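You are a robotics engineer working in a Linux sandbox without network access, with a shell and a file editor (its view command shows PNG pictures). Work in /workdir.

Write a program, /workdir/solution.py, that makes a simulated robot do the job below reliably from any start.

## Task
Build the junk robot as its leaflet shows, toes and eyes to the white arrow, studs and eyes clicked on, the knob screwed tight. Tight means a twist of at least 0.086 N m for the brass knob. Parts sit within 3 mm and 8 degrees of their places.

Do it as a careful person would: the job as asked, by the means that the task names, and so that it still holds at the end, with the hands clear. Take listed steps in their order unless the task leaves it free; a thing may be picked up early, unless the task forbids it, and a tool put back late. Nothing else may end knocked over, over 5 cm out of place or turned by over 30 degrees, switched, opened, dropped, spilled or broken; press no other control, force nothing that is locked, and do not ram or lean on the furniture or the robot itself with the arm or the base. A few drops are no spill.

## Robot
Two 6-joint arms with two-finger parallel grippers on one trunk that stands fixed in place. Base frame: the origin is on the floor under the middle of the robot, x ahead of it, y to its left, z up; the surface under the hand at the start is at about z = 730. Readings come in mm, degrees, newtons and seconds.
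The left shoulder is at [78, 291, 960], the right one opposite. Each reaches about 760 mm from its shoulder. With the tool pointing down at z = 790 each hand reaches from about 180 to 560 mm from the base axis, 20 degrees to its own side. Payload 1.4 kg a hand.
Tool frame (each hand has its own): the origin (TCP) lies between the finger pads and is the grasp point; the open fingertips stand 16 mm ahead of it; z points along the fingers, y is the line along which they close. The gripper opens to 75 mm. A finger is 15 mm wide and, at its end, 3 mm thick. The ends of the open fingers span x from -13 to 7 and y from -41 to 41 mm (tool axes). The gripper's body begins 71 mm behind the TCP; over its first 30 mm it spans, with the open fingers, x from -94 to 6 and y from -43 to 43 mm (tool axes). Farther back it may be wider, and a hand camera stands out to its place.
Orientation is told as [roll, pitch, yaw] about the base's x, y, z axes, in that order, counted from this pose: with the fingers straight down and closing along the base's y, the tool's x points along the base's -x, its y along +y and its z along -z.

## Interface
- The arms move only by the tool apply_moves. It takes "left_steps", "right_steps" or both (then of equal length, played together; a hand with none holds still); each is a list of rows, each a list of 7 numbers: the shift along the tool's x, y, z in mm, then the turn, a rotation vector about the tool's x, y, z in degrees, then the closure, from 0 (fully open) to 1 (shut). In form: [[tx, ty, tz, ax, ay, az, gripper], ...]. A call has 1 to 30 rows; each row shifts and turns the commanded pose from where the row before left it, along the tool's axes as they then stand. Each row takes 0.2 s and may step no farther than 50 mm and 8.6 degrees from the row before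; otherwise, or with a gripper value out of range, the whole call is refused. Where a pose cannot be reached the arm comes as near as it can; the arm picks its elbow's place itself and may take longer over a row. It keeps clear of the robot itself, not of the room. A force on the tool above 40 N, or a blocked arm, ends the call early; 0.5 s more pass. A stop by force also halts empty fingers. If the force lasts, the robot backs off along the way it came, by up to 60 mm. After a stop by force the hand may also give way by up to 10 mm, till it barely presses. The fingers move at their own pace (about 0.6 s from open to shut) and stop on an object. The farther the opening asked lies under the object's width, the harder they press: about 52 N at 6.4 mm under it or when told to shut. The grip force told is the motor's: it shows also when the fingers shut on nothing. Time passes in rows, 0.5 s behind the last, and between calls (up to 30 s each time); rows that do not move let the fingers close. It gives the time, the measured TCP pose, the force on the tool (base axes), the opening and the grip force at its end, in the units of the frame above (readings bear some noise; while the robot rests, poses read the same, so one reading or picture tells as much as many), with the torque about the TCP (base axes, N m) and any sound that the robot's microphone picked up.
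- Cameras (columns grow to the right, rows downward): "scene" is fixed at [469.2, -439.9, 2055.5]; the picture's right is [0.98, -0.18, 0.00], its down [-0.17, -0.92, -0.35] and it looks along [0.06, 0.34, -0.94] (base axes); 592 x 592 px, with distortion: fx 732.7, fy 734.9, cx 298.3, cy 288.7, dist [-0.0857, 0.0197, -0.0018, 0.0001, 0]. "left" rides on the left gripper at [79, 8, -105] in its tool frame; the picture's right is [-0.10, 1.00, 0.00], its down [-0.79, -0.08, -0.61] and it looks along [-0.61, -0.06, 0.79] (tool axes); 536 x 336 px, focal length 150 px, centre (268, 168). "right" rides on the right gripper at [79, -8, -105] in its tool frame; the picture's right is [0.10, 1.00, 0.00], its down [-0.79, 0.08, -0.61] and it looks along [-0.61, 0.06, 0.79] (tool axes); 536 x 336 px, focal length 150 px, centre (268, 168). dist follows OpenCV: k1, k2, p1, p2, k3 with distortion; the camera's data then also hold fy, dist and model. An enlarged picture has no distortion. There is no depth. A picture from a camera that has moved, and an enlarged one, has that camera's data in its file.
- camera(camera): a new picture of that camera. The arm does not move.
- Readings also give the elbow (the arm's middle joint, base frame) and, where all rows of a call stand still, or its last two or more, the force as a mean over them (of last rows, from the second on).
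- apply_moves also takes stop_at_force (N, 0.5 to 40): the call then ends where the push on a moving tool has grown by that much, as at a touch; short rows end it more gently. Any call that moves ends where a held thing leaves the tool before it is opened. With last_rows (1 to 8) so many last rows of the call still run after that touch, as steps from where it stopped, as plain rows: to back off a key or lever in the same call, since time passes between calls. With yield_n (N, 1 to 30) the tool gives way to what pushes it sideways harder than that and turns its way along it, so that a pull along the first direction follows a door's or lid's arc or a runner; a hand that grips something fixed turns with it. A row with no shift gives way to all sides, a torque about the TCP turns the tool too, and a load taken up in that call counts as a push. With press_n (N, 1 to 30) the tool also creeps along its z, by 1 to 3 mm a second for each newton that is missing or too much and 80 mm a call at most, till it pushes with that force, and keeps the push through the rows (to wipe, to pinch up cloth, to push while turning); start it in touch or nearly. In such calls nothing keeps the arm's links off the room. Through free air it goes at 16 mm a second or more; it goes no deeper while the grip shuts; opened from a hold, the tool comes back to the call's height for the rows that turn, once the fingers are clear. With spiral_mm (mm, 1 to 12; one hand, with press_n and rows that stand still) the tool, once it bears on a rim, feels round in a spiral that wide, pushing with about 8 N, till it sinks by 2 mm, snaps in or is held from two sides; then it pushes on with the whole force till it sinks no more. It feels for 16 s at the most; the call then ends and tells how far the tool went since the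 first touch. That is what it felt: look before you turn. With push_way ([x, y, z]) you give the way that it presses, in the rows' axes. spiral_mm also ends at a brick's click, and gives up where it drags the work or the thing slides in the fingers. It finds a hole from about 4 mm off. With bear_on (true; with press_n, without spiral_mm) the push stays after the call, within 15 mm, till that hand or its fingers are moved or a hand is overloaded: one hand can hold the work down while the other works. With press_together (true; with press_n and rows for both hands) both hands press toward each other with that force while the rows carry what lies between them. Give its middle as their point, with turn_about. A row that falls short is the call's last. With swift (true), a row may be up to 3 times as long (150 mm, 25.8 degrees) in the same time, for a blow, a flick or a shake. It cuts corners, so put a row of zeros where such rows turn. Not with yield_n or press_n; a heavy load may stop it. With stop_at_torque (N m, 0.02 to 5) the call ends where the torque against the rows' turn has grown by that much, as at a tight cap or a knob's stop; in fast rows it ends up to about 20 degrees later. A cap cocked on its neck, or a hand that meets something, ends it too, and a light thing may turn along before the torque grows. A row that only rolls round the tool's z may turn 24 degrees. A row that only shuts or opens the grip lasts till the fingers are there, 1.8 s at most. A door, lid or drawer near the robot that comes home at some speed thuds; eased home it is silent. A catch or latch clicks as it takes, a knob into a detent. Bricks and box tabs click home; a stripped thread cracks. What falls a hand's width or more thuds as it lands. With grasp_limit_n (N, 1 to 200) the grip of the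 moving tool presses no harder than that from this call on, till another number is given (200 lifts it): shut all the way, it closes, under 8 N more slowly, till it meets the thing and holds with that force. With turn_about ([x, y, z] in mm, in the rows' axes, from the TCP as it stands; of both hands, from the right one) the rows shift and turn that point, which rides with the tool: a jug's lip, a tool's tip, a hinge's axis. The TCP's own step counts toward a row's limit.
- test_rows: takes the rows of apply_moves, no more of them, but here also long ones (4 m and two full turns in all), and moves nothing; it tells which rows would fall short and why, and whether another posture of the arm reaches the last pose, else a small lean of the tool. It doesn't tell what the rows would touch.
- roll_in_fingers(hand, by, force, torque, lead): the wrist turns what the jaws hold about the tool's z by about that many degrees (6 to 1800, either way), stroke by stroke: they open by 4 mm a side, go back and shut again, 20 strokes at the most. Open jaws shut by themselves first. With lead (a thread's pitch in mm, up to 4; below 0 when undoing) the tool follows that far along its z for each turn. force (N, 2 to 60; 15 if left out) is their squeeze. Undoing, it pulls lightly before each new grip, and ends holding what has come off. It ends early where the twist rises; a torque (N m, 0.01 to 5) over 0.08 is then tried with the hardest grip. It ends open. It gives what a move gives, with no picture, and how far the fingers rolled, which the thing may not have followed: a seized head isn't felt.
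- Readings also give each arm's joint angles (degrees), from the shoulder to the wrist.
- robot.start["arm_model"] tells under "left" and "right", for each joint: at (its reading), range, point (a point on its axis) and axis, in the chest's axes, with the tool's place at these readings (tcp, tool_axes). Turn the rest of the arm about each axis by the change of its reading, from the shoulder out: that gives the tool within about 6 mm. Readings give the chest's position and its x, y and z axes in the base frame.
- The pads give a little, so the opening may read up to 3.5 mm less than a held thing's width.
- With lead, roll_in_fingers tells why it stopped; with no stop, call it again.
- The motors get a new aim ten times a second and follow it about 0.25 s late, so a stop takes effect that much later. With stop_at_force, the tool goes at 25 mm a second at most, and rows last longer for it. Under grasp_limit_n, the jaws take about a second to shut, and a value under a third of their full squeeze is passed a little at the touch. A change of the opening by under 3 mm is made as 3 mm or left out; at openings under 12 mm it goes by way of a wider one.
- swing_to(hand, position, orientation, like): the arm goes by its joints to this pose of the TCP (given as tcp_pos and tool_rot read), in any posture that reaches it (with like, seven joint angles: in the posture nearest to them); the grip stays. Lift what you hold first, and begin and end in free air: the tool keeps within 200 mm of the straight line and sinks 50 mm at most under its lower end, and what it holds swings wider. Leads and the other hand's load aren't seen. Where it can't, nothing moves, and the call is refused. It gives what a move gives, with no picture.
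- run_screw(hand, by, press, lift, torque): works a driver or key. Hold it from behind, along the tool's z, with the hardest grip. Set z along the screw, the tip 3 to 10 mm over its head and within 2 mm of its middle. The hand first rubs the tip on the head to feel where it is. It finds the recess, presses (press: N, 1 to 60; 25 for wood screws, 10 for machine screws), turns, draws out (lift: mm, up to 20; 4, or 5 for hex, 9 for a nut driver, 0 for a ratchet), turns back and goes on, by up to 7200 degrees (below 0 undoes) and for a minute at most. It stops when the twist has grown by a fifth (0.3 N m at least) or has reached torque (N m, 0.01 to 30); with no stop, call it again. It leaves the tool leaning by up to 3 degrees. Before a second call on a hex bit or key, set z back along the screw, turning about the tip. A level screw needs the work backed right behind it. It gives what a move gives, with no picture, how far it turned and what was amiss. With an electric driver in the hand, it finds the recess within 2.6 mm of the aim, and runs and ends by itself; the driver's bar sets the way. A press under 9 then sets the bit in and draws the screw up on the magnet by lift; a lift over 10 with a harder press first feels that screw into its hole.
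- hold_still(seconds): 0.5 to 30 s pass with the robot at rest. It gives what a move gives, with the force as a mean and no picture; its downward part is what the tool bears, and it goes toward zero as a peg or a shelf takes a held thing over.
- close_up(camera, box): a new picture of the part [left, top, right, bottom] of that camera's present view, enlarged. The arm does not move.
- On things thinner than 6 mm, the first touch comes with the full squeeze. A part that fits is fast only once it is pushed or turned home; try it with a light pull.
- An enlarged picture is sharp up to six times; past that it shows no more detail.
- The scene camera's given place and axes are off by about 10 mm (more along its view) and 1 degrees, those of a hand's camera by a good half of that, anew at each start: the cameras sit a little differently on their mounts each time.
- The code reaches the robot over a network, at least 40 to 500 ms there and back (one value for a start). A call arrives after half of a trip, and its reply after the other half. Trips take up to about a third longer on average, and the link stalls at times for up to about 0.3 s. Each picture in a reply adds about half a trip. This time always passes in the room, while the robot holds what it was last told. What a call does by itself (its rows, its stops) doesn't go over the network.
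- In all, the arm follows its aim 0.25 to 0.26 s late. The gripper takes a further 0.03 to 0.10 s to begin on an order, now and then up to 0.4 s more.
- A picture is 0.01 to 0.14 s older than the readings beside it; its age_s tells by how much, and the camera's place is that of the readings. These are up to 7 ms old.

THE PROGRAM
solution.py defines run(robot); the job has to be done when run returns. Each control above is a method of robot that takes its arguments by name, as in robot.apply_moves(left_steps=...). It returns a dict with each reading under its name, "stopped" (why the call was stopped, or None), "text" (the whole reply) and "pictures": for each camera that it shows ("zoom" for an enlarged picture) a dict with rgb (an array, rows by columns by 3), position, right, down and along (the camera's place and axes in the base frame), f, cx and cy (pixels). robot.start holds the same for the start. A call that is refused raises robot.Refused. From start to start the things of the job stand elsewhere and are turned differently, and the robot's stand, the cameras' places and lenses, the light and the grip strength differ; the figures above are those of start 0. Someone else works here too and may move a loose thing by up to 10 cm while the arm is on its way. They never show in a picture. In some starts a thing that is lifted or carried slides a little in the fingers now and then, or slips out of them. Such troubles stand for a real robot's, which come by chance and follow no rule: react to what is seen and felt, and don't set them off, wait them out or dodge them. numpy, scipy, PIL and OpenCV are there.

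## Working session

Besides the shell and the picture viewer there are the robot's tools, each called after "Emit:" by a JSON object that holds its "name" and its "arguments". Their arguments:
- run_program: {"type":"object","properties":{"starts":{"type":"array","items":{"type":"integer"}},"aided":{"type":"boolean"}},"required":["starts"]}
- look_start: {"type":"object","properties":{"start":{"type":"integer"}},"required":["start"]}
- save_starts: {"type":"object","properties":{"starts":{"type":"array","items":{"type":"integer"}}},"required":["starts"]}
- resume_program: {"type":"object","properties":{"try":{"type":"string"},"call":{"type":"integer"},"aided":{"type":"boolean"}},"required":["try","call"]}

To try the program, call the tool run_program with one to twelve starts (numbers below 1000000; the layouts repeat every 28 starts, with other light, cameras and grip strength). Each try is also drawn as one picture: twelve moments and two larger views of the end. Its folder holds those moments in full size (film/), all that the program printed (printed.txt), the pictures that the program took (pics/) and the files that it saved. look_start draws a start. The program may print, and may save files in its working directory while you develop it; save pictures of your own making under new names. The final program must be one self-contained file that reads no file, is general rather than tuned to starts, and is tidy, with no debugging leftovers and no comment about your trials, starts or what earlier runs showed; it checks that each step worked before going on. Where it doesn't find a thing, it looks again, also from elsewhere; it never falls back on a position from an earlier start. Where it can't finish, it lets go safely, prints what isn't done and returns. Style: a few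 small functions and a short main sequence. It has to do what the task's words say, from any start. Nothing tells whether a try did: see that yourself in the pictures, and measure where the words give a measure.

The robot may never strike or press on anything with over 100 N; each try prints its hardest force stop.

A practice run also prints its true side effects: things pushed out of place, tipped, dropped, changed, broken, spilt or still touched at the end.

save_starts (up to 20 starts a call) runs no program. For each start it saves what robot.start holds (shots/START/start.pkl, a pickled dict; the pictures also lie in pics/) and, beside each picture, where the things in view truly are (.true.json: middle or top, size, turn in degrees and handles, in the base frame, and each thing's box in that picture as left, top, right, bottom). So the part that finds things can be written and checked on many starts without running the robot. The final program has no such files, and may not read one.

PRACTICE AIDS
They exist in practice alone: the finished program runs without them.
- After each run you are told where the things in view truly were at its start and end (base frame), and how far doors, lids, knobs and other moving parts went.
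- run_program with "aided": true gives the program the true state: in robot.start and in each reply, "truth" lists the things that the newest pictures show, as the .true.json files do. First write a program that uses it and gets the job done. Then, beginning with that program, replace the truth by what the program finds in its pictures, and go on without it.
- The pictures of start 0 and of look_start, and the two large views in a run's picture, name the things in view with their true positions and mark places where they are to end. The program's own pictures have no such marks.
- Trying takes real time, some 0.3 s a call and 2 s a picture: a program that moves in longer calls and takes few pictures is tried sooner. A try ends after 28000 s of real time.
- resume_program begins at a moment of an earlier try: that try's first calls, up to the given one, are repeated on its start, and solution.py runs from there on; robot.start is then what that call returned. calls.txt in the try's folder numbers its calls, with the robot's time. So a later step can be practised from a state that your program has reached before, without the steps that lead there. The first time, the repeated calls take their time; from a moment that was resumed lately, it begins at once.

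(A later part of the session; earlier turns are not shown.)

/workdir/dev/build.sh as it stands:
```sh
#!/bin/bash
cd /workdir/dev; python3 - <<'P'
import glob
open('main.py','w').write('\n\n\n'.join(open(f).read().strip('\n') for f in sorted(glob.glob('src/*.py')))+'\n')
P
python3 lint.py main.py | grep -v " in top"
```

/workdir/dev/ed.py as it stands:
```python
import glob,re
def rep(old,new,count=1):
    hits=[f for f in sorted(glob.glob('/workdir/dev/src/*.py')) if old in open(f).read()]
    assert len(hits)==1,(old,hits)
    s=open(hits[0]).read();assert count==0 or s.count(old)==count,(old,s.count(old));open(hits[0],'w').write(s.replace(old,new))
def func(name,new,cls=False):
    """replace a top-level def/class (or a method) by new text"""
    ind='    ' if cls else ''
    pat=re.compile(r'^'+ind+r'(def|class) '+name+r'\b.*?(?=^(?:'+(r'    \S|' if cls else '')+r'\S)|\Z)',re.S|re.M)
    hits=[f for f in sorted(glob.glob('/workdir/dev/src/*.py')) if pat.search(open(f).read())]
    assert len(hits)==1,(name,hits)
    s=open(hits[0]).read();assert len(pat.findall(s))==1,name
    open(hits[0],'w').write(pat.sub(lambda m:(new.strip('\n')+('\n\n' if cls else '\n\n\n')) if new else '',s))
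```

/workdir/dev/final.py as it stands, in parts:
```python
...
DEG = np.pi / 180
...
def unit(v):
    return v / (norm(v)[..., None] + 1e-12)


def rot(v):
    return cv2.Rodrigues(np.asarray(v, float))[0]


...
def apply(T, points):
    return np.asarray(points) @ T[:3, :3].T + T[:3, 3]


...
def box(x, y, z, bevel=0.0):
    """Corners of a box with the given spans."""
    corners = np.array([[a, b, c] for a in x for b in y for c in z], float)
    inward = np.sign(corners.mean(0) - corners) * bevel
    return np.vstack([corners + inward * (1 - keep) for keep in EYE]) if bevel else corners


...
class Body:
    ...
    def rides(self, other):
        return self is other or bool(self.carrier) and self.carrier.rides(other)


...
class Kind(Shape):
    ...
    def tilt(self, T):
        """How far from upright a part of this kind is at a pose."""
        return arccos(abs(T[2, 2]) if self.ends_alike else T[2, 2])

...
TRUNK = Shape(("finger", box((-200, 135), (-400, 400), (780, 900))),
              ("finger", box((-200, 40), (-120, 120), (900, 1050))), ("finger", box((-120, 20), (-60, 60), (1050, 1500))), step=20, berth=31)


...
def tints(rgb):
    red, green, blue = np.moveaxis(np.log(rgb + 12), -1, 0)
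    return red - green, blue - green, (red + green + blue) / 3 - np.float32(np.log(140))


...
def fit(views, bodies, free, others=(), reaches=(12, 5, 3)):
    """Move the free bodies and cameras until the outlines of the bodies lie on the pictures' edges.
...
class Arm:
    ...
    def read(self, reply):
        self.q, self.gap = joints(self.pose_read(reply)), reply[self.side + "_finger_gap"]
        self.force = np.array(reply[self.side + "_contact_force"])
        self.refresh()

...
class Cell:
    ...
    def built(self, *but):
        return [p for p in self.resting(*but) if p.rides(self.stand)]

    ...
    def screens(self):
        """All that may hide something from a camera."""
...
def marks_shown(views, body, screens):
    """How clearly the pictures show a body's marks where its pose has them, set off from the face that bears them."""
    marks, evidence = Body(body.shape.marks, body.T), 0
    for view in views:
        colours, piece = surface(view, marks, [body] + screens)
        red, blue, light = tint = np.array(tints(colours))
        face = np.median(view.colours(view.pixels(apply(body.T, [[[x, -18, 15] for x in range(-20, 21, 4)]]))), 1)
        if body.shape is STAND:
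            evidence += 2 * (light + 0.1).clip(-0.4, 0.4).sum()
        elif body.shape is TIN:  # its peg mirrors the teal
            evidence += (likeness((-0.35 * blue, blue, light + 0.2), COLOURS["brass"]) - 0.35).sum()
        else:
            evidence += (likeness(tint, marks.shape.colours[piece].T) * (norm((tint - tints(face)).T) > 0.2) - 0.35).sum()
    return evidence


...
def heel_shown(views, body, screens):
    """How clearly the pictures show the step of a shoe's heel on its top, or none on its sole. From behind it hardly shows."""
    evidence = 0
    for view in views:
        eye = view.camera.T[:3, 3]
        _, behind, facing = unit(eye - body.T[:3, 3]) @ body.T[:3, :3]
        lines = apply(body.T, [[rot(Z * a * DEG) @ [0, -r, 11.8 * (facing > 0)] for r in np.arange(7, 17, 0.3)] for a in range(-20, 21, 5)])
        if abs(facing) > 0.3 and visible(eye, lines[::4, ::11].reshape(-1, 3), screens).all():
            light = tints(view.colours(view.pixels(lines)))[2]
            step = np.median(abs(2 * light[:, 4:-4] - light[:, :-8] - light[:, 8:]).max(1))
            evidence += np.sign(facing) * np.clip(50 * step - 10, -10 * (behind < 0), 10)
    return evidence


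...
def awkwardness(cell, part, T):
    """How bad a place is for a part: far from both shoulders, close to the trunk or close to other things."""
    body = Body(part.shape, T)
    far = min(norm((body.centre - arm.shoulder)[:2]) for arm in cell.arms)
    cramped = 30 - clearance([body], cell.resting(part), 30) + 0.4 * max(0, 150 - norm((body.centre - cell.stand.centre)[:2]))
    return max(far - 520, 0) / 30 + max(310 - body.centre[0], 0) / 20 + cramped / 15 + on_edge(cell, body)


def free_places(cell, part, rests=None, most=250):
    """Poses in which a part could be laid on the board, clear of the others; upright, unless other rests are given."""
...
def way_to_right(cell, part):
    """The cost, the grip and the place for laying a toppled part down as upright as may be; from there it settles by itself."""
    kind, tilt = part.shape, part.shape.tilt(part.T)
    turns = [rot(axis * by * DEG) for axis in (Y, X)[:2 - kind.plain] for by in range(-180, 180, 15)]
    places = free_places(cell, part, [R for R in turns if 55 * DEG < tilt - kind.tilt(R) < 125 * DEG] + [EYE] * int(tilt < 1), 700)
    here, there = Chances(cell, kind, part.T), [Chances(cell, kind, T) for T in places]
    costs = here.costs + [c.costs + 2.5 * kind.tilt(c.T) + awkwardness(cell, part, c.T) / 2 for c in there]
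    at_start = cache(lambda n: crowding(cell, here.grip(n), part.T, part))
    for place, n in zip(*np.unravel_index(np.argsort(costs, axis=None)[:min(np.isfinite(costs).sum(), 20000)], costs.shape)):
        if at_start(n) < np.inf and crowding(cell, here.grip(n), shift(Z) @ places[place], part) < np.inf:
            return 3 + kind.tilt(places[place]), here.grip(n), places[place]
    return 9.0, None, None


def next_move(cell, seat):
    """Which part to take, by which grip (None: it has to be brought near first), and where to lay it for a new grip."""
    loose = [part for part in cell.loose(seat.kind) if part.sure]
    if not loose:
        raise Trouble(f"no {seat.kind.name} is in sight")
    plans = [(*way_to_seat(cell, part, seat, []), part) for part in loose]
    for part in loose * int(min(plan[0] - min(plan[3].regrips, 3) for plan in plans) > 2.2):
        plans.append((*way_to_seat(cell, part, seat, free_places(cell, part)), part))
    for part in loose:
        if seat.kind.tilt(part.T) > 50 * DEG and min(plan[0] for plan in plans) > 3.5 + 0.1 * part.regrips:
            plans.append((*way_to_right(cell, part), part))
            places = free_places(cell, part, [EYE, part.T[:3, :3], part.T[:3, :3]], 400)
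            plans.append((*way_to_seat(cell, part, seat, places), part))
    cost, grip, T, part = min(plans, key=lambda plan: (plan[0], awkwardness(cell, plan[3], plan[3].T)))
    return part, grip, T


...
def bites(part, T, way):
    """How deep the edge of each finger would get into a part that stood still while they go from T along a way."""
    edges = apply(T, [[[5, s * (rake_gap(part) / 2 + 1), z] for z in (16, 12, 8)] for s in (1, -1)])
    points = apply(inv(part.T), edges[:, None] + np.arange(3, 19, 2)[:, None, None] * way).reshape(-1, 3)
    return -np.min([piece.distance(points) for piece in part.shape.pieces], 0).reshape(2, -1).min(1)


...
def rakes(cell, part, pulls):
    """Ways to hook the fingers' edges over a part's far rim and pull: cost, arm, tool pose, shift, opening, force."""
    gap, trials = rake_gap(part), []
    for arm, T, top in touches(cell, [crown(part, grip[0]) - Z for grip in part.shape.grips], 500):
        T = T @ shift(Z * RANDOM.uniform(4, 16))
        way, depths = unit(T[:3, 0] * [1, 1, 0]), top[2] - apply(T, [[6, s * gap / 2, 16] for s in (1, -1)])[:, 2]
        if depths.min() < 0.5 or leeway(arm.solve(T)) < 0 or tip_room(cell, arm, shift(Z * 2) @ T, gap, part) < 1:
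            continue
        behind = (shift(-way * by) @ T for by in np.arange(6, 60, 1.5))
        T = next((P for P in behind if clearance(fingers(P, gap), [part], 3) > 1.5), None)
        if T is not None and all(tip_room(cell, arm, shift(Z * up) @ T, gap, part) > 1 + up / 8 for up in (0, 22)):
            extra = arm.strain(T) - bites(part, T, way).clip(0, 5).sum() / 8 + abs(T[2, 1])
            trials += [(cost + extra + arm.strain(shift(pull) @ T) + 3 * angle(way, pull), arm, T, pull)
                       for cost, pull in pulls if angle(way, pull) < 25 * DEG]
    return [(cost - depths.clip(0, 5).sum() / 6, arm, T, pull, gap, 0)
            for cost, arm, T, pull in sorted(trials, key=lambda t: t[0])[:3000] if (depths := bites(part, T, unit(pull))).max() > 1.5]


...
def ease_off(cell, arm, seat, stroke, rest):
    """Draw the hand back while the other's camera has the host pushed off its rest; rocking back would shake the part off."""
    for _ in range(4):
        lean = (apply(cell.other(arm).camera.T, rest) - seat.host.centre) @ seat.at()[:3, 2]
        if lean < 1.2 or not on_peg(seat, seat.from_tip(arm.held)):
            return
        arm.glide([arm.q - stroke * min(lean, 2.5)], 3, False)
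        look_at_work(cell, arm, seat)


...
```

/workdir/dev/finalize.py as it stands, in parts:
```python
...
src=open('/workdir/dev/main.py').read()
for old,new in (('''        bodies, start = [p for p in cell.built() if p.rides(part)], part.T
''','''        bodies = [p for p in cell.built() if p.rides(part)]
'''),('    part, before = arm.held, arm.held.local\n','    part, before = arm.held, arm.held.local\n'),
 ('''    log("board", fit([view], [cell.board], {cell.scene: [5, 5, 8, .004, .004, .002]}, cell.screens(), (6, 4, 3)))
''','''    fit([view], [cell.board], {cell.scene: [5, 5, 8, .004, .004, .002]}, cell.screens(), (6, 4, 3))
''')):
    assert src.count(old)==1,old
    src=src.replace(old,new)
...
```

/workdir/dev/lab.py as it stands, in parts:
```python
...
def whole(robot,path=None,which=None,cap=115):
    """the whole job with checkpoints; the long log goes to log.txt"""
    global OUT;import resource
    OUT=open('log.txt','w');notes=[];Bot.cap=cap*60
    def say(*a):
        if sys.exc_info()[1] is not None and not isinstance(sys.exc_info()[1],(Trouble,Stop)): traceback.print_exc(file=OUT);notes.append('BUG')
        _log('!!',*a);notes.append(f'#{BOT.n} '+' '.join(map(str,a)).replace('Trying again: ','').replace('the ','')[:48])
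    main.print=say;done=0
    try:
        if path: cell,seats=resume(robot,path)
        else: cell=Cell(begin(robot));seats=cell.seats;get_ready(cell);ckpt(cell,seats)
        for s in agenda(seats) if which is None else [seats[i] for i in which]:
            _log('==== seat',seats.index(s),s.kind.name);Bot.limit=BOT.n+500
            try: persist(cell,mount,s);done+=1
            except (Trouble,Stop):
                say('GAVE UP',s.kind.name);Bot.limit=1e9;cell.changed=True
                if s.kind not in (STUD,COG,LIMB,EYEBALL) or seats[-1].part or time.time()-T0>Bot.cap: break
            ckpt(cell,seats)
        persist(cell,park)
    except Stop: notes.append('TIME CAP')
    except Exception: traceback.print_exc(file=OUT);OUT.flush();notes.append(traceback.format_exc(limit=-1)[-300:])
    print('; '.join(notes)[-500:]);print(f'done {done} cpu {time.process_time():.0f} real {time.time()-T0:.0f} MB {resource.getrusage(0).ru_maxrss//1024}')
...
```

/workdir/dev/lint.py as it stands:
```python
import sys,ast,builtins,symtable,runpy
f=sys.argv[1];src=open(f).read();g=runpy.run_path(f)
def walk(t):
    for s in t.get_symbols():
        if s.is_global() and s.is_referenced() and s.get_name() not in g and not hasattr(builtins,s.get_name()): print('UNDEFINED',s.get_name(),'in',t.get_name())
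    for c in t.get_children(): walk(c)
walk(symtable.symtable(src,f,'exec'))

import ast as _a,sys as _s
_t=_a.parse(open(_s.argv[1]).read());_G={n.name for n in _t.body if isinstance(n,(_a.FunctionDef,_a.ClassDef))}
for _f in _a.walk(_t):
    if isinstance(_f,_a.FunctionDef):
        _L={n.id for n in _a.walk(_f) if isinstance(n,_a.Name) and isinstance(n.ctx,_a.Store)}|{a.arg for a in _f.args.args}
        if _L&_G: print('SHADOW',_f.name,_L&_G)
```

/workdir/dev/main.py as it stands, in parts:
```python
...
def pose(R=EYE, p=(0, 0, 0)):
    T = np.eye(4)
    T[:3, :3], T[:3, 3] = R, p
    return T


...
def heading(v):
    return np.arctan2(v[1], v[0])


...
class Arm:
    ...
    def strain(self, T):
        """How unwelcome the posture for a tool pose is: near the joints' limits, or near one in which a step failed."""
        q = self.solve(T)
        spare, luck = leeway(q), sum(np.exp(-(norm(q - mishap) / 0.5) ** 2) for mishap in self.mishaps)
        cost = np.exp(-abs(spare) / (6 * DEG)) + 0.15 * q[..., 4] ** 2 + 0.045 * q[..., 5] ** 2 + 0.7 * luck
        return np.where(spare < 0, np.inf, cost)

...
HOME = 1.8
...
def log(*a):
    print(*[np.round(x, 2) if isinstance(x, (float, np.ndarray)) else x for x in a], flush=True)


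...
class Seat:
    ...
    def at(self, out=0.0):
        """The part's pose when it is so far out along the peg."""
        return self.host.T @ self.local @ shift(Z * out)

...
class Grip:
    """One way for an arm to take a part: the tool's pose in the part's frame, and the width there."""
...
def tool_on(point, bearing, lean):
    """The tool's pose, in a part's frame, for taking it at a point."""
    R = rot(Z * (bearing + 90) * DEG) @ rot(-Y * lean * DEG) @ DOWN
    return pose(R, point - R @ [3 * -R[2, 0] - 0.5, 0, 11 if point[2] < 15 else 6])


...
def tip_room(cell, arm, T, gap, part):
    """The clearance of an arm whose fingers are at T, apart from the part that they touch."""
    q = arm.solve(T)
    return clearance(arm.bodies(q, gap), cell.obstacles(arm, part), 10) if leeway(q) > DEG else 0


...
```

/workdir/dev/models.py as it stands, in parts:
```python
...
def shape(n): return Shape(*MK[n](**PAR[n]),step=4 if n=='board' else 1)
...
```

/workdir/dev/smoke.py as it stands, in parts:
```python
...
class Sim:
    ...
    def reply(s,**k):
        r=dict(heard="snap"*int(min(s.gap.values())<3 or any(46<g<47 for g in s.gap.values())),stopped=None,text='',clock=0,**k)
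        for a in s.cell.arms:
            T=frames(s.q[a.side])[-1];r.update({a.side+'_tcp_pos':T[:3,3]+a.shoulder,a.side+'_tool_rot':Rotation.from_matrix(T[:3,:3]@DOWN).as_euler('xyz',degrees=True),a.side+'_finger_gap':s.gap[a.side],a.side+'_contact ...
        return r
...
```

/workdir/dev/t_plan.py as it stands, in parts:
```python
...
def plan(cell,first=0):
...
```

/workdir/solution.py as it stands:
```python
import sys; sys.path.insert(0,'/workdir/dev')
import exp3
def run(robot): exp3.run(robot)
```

```bash
cd /workdir/dev; cat src/2_shape.py src/4_vision.py
```

```text
# ---------------------------------------------------------------- shapes

def lathe(*profile, at=(0, 0, 0), along=Z, sides=None):
    """Corners of a round piece with the profile (radius, height), ..."""
    sides = sides or 4 * int(2 * np.sqrt(round(max(r for r, h in profile))) + 1)
    t = np.arange(sides) * 2 * np.pi / sides
    ring = np.c_[np.cos(t), np.sin(t), 0 * t] @ rot(np.cross(Z, along) * np.pi / 2).T
    return np.vstack([r * ring + h * along for r, h in profile]) + at


def box(x, y, z, bevel=0.0):
    """Corners of a box with the given spans."""
    corners = np.array([[a, b, c] for a in x for b in y for c in z], float)
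    inward = np.sign(corners.mean(0) - corners) * bevel
    return np.vstack([corners + inward * (1 - keep) for keep in EYE]) if bevel else corners


class Piece:
    """A convex solid of one colour."""

    def __init__(self, colour, corners):
        self.colour, self.hull = colour, ConvexHull(corners)
        self.corners = self.hull.points
        self.planes = np.unique(self.hull.equations.round(5), axis=0)
        self.centre = (self.corners.max(0) + self.corners.min(0)) / 2
        self.half, self.radius = np.ptp(self.corners, axis=0) / 2, norm(self.corners - self.centre).max()

    def distance(self, points):
        return (points @ self.planes[:, :3].T + self.planes[:, 3]).max(1)

    def edges(self, step):
        """Rows of point, tangent and the normals of the two faces that meet there."""
        hull, normal = self.hull, self.hull.equations[:, :3]
        f, k = np.nonzero(hull.neighbors > np.arange(len(normal))[:, None])
        g = hull.neighbors[f, k]
        a, b = (self.corners[hull.simplices[f, (k + i) % 3]] for i in (1, 2))
        count = np.ceil(norm(b - a) / step).astype(int) * ((normal[f] * normal[g]).sum(1) < 1 - 1e-6)
        e = np.repeat(np.arange(len(f)), count)
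        t = (np.arange(len(e)) - (np.cumsum(count) - count)[e] + 0.5) / count[e]
        return np.c_[a[e] + (b - a)[e] * t[:, None], unit(b - a)[e], normal[f[e]], normal[g[e]]]

    def skin(self, step):
        """Rows of point and normal, spread over the surface."""
        faces = self.corners[self.hull.simplices]
        area = norm(np.cross(faces[:, 1] - faces[:, 0], faces[:, 2] - faces[:, 0])) / 2
        f = RANDOM.choice(len(area), int(area.sum() / step ** 2) + 1, p=area / area.sum())
        share = RANDOM.dirichlet([1, 1, 1], len(f))
        return np.c_[(faces[f] * share[..., None]).sum(1), self.hull.equations[f, :3]]


class Shape:
    """A union of convex pieces, with samples of its edges and its surface."""

    def __init__(self, *pieces, step=1.0, crease=0.5, berth=0.0):
        self.pieces, self.crease, self.berth = [Piece(*p) for p in pieces], crease, berth
        self.colours = np.array([COLOURS[p.colour] for p in self.pieces])
        self.edges = self.outside([p.edges(step)[:0 if p.colour == "coil" else None] for p in self.pieces])
        self.skin = self.outside([p.skin(1.5 * step) for p in self.pieces])
        self.corners = np.vstack([p.corners for p in self.pieces])
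        self.centre = (self.corners.max(0) + self.corners.min(0)) / 2
        self.radius = norm(self.corners - self.centre).max()
        points = np.vstack([self.edges[:, :3], self.skin[:, :3]])
        self.cloud = points[np.unique(points // (4 * step), axis=0, return_index=True)[1]]

    def outside(self, samples):
        rows = np.vstack([np.c_[s, np.full(len(s), k)] for k, s in enumerate(samples)])
        for piece in self.pieces:
            rows = rows[piece.distance(rows[:, :3]) > -0.02]
        return RANDOM.permutation(rows)

    def hides(self, eye, rays, lengths):
        """Which of the rays from the eye meet the shape before their end."""
        hidden = np.zeros(len(rays), bool)
        for piece in self.pieces:
            i = np.flatnonzero(passes(eye, rays, lengths, piece.centre, piece.radius) & ~hidden)
            if len(i):
                slope = rays[i] @ piece.planes[:, :3].T + 1e-12
                t = -(piece.planes[:, :3] @ eye + piece.planes[:, 3] + 0.04) / slope
                enter, out = np.where(slope < 0, t, -1e9).max(1), np.where(slope > 0, t, 1e9).min(1)
                hidden[i] = (enter < out) & (enter < lengths[i]) & (enter > 0)
        return hidden


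def passes(eye, rays, lengths, centre, radius):
    t = rays @ (centre - eye)
    return ((centre - eye) @ (centre - eye) - t * t < radius ** 2) & (t - radius < lengths) & (t + radius > 0)


class Body:
    """A shape (or a camera) at a pose, which is None while unknown. It moves along with its carrier."""

    def __init__(self, shape, T, berth=0.0):
        self.shape, self.local, self.carrier = shape, T, None
        self.berth = berth + (shape.berth if shape else 0)

    @property
    def T(self):
        return self.carrier.T @ self.local if self.carrier else self.local

    @T.setter
    def T(self, T):
        self.local = rigid(inv(self.carrier.T) @ T) if self.carrier else T

    @property
    def centre(self):
        return apply(self.T, self.shape.centre)

    def attach(self, carrier):
        T, self.carrier = self.T, carrier
        self.T = T

    def rides(self, other):
        return self is other or bool(self.carrier) and self.carrier.rides(other)


def clearances(movers, obstacles, enough):
    """The distance of each mover from each obstacle, less their berths; never more than enough."""
    centres = np.array([b.centre for b in obstacles])
    radii = np.array([b.shape.radius + b.berth for b in obstacles])
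    gaps = np.full((len(movers), len(obstacles)), float(enough))
    for a, row in zip(movers, gaps):
        for n in np.flatnonzero(norm(centres - a.centre) - radii < a.shape.radius + a.berth + enough):
            small, large = sorted((a, obstacles[n]), key=lambda b: b.shape.radius)
            points, berth = apply(inv(large.T) @ small.T, small.shape.cloud), small.berth + large.berth
            for piece in large.shape.pieces:
                near = points[(abs(points - piece.centre) < piece.half + row[n] + berth).all(1)]
                if len(near):
                    row[n] = min(row[n], piece.distance(near).min() - berth)
    return gaps


def clearance(movers, obstacles, enough=15.0):
    return clearances(movers, obstacles, enough).min()


# ---------------------------------------------------------------- fitting shapes to pictures

def spread(shift_mm, turn_deg):
    return np.r_[np.broadcast_to(shift_mm, 3), np.broadcast_to(turn_deg, 3) * DEG]


def spread_in(T, shift_mm, turn_deg):
    """The covariance of a spread that is given along the axes of T."""
    axes = block_diag(T[:3, :3], T[:3, :3]) * spread(shift_mm, turn_deg)
    return axes @ axes.T


def flat(shift_mm, turn_deg):
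    return spread([shift_mm, shift_mm, 0.001], [0.001, 0.001, turn_deg])


class View:
    """An enlarged picture and the camera that took it."""

    def __init__(self, picture, camera):
        self.rgb, self.f, self.camera = picture["rgb"], picture["f"], camera
        self.middle = np.array([picture["cx"], picture["cy"]]) - 0.5
        self.size = np.array(self.rgb.shape[1::-1])
        self.smooth = cv2.GaussianBlur(self.rgb.astype(np.float32), (0, 0), 0.7)

    def pixels(self, points):
        c = apply(inv(self.camera.T), points)
        return c[..., :2] / np.maximum(c[..., 2:], 1) * self.f + self.middle

    def colours(self, pixels):
        return cv2.remap(self.smooth, pixels.astype(np.float32), None, cv2.INTER_LINEAR,
                         borderMode=cv2.BORDER_REPLICATE) * self.camera.gain

    def inside(self, pixels, margin=3):
        return ((pixels > margin) & (pixels < self.size - 1 - margin)).all(-1)

    def covers(self, body):
        depth = apply(inv(self.camera.T), body.centre)[2] - body.shape.radius
        return depth < 10 or self.inside(self.pixels(body.centre), -1.5 * self.f * body.shape.radius / depth)


def tints(rgb):
    red, green, blue = np.moveaxis(np.log(rgb + 12), -1, 0)
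    return red - green, blue - green, (red + green + blue) / 3 - np.float32(np.log(140))


def likeness(tint, colour):
    """From 0 to 1, how well tints go with an entry of COLOURS; glare may have paled them."""
    (a, b, light), (red, blue, slack, least, most) = tint, colour
    depth = np.clip((a * red + b * blue) / (red ** 2 + blue ** 2 + 1e-9), 0.9 - 6 * np.minimum(slack, 0.06), 1.3)
    off = ((a - depth * red) ** 2 + (b - depth * blue) ** 2) / slack ** 2
    return np.exp(-0.5 * (off + ((light - np.clip(light, least, most)) / 0.15) ** 2))


def visible(eye, points, bodies):
    """Which points none of the bodies hide from the eye."""
    rays, lengths, seen = unit(points - eye), norm(points - eye), np.ones(len(points), bool)
    for body in bodies:
        i = np.flatnonzero(passes(eye, rays, lengths, body.centre, body.shape.radius) & seen)
        if len(i):
            seen[i] = ~body.shape.hides(apply(inv(body.T), eye), rays[i] @ body.T[:3, :3], lengths[i])
    return seen


def outline(view, body, others, most=250):
    """Points on a body's visible outline and creases: place, pixel, outward direction, piece."""
    eye, rows, R = view.camera.T[:3, 3], body.shape.edges, body.T[:3, :3]
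    back = unit(apply(inv(body.T), eye) - rows[:, :3])
    f, g = (back * rows[:, 6:9]).sum(1), (back * rows[:, 9:12]).sum(1)
    sharp = (rows[:, 6:9] * rows[:, 9:12]).sum(1) < body.shape.crease
    rows = rows[(f * g < 0) | ((f > 0.15) & (g > 0.15) & sharp)]
    points = apply(body.T, rows[:, :3])
    pixels = view.pixels(points)
    i = np.flatnonzero(view.inside(pixels))
    i = i[np.sort(np.unique(pixels[i] // 2 @ [1, 4096], return_index=True)[1])[:2 * most]]
    i = i[visible(eye, points[i], {body, *others})][:most]
    rows, points, pixels = rows[i], points[i], pixels[i]
    across = unit(view.pixels(points + 0.01 * rows[:, 3:6] @ R.T) - pixels)[:, ::-1] * [1, -1]
    out = view.pixels(points + 0.01 * (rows[:, 6:9] + rows[:, 9:12]) @ R.T) - pixels
    return points, pixels, across * np.sign((out * across).sum(1))[:, None], rows[:, -1].astype(int)


def contrast(a, b):
    """How much two colours differ; shading counts little."""
    d = a - b
    grey = d.mean(-1, keepdims=True)
    return norm(2 * (d - grey) + 0.6 * grey)


def edges_near(view, pixels, across, expected, reach):
    """Edges of the picture across each outline point: which point, offset in pixels, strength."""
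    line = pixels[:, None] + across[:, None] * np.arange(-reach - 2, reach + 3)[:, None]
    side = across[:, None, ::-1] * [1, -1]
    left, right = view.colours(line - side), view.colours(line + side)
    colour = (left + right) / 2
    slope = np.maximum(contrast(colour[:, 2:], colour[:, :-2]) - contrast(left, right)[:, 1:-1], 0)
    a, b, c = slope[:, :-2], slope[:, 1:-1], slope[:, 2:]
    level = b / (colour[:, 2:-2].mean(2) + 25)
    i, k = np.nonzero((b >= a) & (b > c) & (level > 0.02))
    offset = k - reach + (a - c)[i, k] / (2 * (a - 2 * b + c)[i, k])
    inner, outer = (likeness(tints(colour[i, k + n]), expected[i].T) if len(i) else 0 for n in (0, 4))
    vivid = norm(expected[i, :2]) > 0.25
    level = level[i, k] * (0.25 + 0.75 * inner) * (1 - 0.5 * outer * vivid)
    return i, offset, level / (level + 0.06) * (0.7 + 0.3 * inner)


def search(J, i, offset, strength, reach, covariance):
    """The change of poses, drawn from their spread, that lays most outline points on edges."""
    table = np.zeros((len(J), 2 * reach + 3), np.float32)
    table[i, np.rint(offset).astype(int) + reach + 1] = strength ** 2
    some = RANDOM.permutation(len(J))[:200]
    tries = RANDOM.standard_normal((1000, J.shape[1])) @ np.linalg.cholesky(covariance).T
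    for blur in np.maximum(reach / np.array([4, 6, 9, 13, 20]), 0.8):
        wide = cv2.GaussianBlur(cv2.dilate(table[some], np.ones((1, 2 * int(blur) + 1))), (0, 1), blur)
        wide[:, [0, -1]] = 0
        column = np.clip(np.rint(tries @ J[some].T).astype(int) + reach + 1, 0, 2 * reach + 2)
        best = tries[np.argsort(-wide[np.arange(len(some)), column].sum(1))[:50]]
        a, b, c = best[RANDOM.integers(0, 50, (3, 950))]
        tries = np.vstack([best, a + 0.4 * (b - c)])
    return best[0]


def fit(views, bodies, free, others=(), reaches=(12, 5, 3)):
    """Move the free bodies and cameras until the outlines of the bodies lie on the pictures' edges.

    free gives for each the spread of its shift and turn. Returns each body's share of matched outline.
    """
    covariance = block_diag(*[np.diag(np.square(s)) if np.ndim(s) == 1 else s for s in free.values()])
    prior, x = np.linalg.inv(covariance), np.zeros(len(covariance))
    before = [(b.local @ inv(b.T), b.T) for b in free]
    for reach in reaches:
        found, total = [], 0
        for view in views:
            for n, body in enumerate(bodies):
                points, pixels, across, piece = outline(view, body, [*bodies, *others]) if view.covers(body) else [[]] * 4
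                if len(points) < 4:
                    continue
                c = apply(inv(view.camera.T), points)
                g = np.c_[across, -(across * c[:, :2]).sum(1) / c[:, 2]] * view.f / c[:, 2:] @ view.camera.T[:3, :3].T
                J = np.hstack([np.c_[g, np.cross(points - b.T[:3, 3], g)] * (body.rides(b) - (b is view.camera))
                               for b in free])
                i, offset, strength = edges_near(view, pixels, across, body.shape.colours[piece], reach)
                found.append((J, np.full(len(J), n), i + total, offset, strength))
                total += len(J)
        if not found:
            return np.zeros(len(bodies))
        J, owner, i, offset, strength = map(np.concatenate, zip(*found))
        step = search(J, i, offset, strength, reach, covariance) if reach == reaches[0] > 6 else 0 * x
        for blur in np.geomspace(max(reach / 5, 1), max(reach / 12, 0.7), 6):
            pull = strength ** 2 * np.exp(-0.5 * ((offset - (J @ step)[i]) / blur) ** 2)
            weight = np.bincount(i, pull, total)
            aim = np.bincount(i, pull * offset, total) / (weight + 1e-12)
            weight = weight / (weight + 0.15)
            A = J.T * weight / (2 * blur) ** 2
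            step = np.linalg.solve(A @ J + prior, A @ aim - prior @ x)
        x += step
        for b, (to_carrier, T), change in zip(free, before, x.reshape(-1, 6)):
            b.local = rigid(to_carrier @ twisted(T, change))
    return np.bincount(owner, weight, len(bodies)) / (np.bincount(owner, minlength=len(bodies)) + 5)


def agreement(view, body, others):
    """The share of a body's outline that lies on a picture's edges; a half where too little of it shows."""
    count = len(outline(view, body, others)[0])
    return (fit([view], [body], {view.camera: spread(0.01, 0.001)}, others, (3,))[0] * (count + 5) + 10) / (count + 20)


def keep_best(bodies, attempt, variants, enough=np.inf):
    """Try variants of a fit, each from the bodies' present poses, until one scores enough. Returns the best score."""
    def put(poses):
        for body, local in zip(bodies, poses):
            body.local = local

    start, results = [body.local for body in bodies], []
    for variant in variants:
        put(start)
        results.append((attempt(variant), [body.local for body in bodies]))
        if results[-1][0] > enough:
            break
    score, best = max(results, key=lambda r: r[0])
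    put(best)
    return score


def surface(view, body, others, most=300):
    """Colours seen on a body's visible surface, and the piece of each."""
    eye, rows = view.camera.T[:3, 3], body.shape.skin
    rows = rows[(unit(apply(inv(body.T), eye) - rows[:, :3]) * rows[:, 3:6]).sum(1) > 0.25]
    rows = rows[view.inside(view.pixels(apply(body.T, rows[:, :3])))][:most]
    rows = rows[visible(eye, apply(body.T, rows[:, :3]), {body, *others})]
    if not len(rows):
        return np.zeros((0, 3)), np.zeros(0, int)
    return view.colours(view.pixels(apply(body.T, rows[None, :, :3])))[0], rows[:, -1].astype(int)


def colour_match(views, body, others):
    """From 0 to 1, how well the pictures show a body's colours where it is thought to be."""
    colours, piece = map(np.concatenate, zip(*[surface(view, body, others) for view in views]))
    names = np.array([p.colour for p in body.shape.pieces])[piece]
    like = likeness(tints(colours), body.shape.colours[piece].T)
    groups = [like[names == name] for name in set(names) - set(VAGUE)]
    return sum(g.sum() / np.sqrt(len(g)) for g in groups) / (sum(np.sqrt(len(g)) for g in groups) + 0.5)
```

```bash
cd /workdir/dev; cat > e_.py <<'E'
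from ed import *
rep('''("finger", box((-200, 40), (-120, 120), (900, 1050))), ("finger", box((-120, 20), (-60, 60), (1050, 1500))), step=20, berth=31)''',
'''("finger", box((-200, 40), (-120, 120), (900, 1050))),
              ("finger", box((-120, 20), (-60, 60), (1050, 1500))), step=20, berth=31)''')
rep('''        lines = apply(body.T, [[rot(Z * a * DEG) @ [0, -r, 11.8 * (facing > 0)] for r in np.arange(7, 17, 0.3)] for a in range(-20, 21, 5)])
''','''        spoke = np.array([[0, -r, 11.8 * (facing > 0)] for r in np.arange(7, 17, 0.3)])
        lines = apply(body.T, [spoke @ rot(Z * a * DEG).T for a in range(-20, 21, 5)])
''')
rep('red, blue, light = tint = np.array(tints(colours))','_, blue, light = tint = np.array(tints(colours))')
rep('''    cost, grip, T, part = min(plans, key=lambda plan: (plan[0], awkwardness(cell, plan[3], plan[3].T)))
    log("  plan", cost)''','''    _, grip, T, part = min(plans, key=lambda plan: (plan[0], awkwardness(cell, plan[3], plan[3].T)))
    log("  plan", _)''')
rep('''    places = free_places(cell, part, [R for R in turns if 55 * DEG < tilt - kind.tilt(R) < 125 * DEG] + [EYE] * int(tilt < 1), 700)
''','''    rests = [R for R in turns if 55 * DEG < tilt - kind.tilt(R) < 125 * DEG] + [EYE] * int(tilt < 1)
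    places = free_places(cell, part, rests, 700)
''')
rep('''    return [(cost - depths.clip(0, 5).sum() / 6, arm, T, pull, gap, 0)
            for cost, arm, T, pull in sorted(trials, key=lambda t: t[0])[:3000] if (depths := bites(part, T, unit(pull))).max() > 1.5]''',
'''    return [(cost - depths.clip(0, 5).sum() / 6, arm, T, pull, gap, 0)
            for cost, arm, T, pull in sorted(trials, key=lambda t: t[0])[:3000]
            if (depths := bites(part, T, unit(pull))).max() > 1.5]''')
rep('''    log("board", fit([view], [cell.board], {cell.scene: [5, 5, 8, .004, .004, .002]}, cell.screens(), (6, 4, 3)))
''','''    fit([view], [cell.board], {cell.scene: [5, 5, 8, .004, .004, .002]}, cell.screens(), (6, 4, 3))
''')
rep('''    """Draw the hand back while the other's camera has the host pushed off its rest; rocking back would shake the part off."""''',
'''    """Draw the hand back while the other's camera shows the host pushed off its rest; rocking back would shake the part off."""''')
E
python3 e_.py; bash build.sh; python3 - <<'E'
s=open('finalize.py').read()
a=s.index("for old,new in");b=s.index("    assert src.count")
s=s[:a]+"""for old,new in (('bodies, start = [p for p in cell.built() if p.rides(part)], part.T','bodies = [p for p in cell.built() if p.rides(part)]'),
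 ('        self.force = np.array(reply[self.side + "_contact_force"])\\n',''),
 ('    before, turn, bodies = part.T,','    before, turn, bodies = part.T,')):
"""+s[b:]
open('finalize.py','w').write(s)
E
python3 finalize.py; awk 'length>130{print FNR": "$0}' final.py
```

```text
2614 lines; longest 136 ; over 130: 4
1928:         part = min((p for p in [part, *cell.parts] if p.shape is body.shape and not p.carrier), key=lambda p: (p.T is not None, p.sure))
2343:         return arm.strain(np.array(poses)).mean() + (1 + T[2, 2]) + max(4 * np.exp(-tip_room(cell, arm, P, 4, stud) / 3) for P in poses)
2362:     grips = [Grip(arm, tool_on(middle, bearing, lean), 49) for arm in cell.arms for bearing in (90, 270) for lean in range(-90, 91, 5)]
2443:             part.T = seat.at(off[2, 3] * (seat.level or off[2, 3] > HOME)) @ pose(rot(Z * heading(off[:, 0]) * (part is not cell.tin)))
```

```bash
cd /workdir/dev; cat > e_.py <<'E'
from ed import *
rep('''        part = min((p for p in [part, *cell.parts] if p.shape is body.shape and not p.carrier), key=lambda p: (p.T is not None, p.sure))
''','''        alike = [p for p in [part, *cell.parts] if p.shape is body.shape and not p.carrier]
        part = min(alike, key=lambda p: (p.T is not None, p.sure))
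''')
rep('''        return arm.strain(np.array(poses)).mean() + (1 + T[2, 2]) + max(4 * np.exp(-tip_room(cell, arm, P, 4, stud) / 3) for P in poses)
''','''        gap = min(tip_room(cell, arm, P, 4, stud) for P in poses)
        return arm.strain(np.array(poses)).mean() + (1 + T[2, 2]) + 4 * np.exp(-gap / 3)
''')
rep('''    grips = [Grip(arm, tool_on(middle, bearing, lean), 49) for arm in cell.arms for bearing in (90, 270) for lean in range(-90, 91, 5)]
''','''    grips = [Grip(arm, tool_on(middle, bearing, lean), 49)
             for arm in cell.arms for bearing in (90, 270) for lean in range(-90, 91, 5)]
''')
rep('''            part.T = seat.at(off[2, 3] * (seat.level or off[2, 3] > HOME)) @ pose(rot(Z * heading(off[:, 0]) * (part is not cell.tin)))
            return off[2, 3], 0 if part.shape.plain else heading(off[:, 0])
''','''            out, turn = off[2, 3], heading(off[:, 0])
            part.T = seat.at(out * (seat.level or out > HOME)) @ pose(rot(Z * turn * (part is not cell.tin)))
            return out, 0 if part.shape.plain else turn
''')
E
python3 e_.py; bash build.sh; python3 finalize.py; (python3 smoke.py 7 6 13 > /tmp/s1.txt 2>&1 &  python3 smoke.py 14 12 27 > /tmp/s2.txt 2>&1; wait); for f in /tmp/s1.txt /tmp/s2.txt; do tail -n 2 $f; done; cp -r src src_042; cp wrapper.py ../solution.py; cat ../solution.py
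```

```text
2618 lines; longest 130 ; over 130: 0
269
smoke ok
274
smoke ok
import sys; sys.path.insert(0,'/workdir/dev')
import lab
def run(robot): lab.whole(robot,cap=150)
```

```bash
cd /workdir/dev; sed -i 's/Bot.limit=BOT.n+500/Bot.limit=BOT.n+800/' lab.py; df -h /workdir | tail -1; du -sh ../runs
```

```text
/dev/vda        252G   27G   55G  33% /
25G	../runs
```

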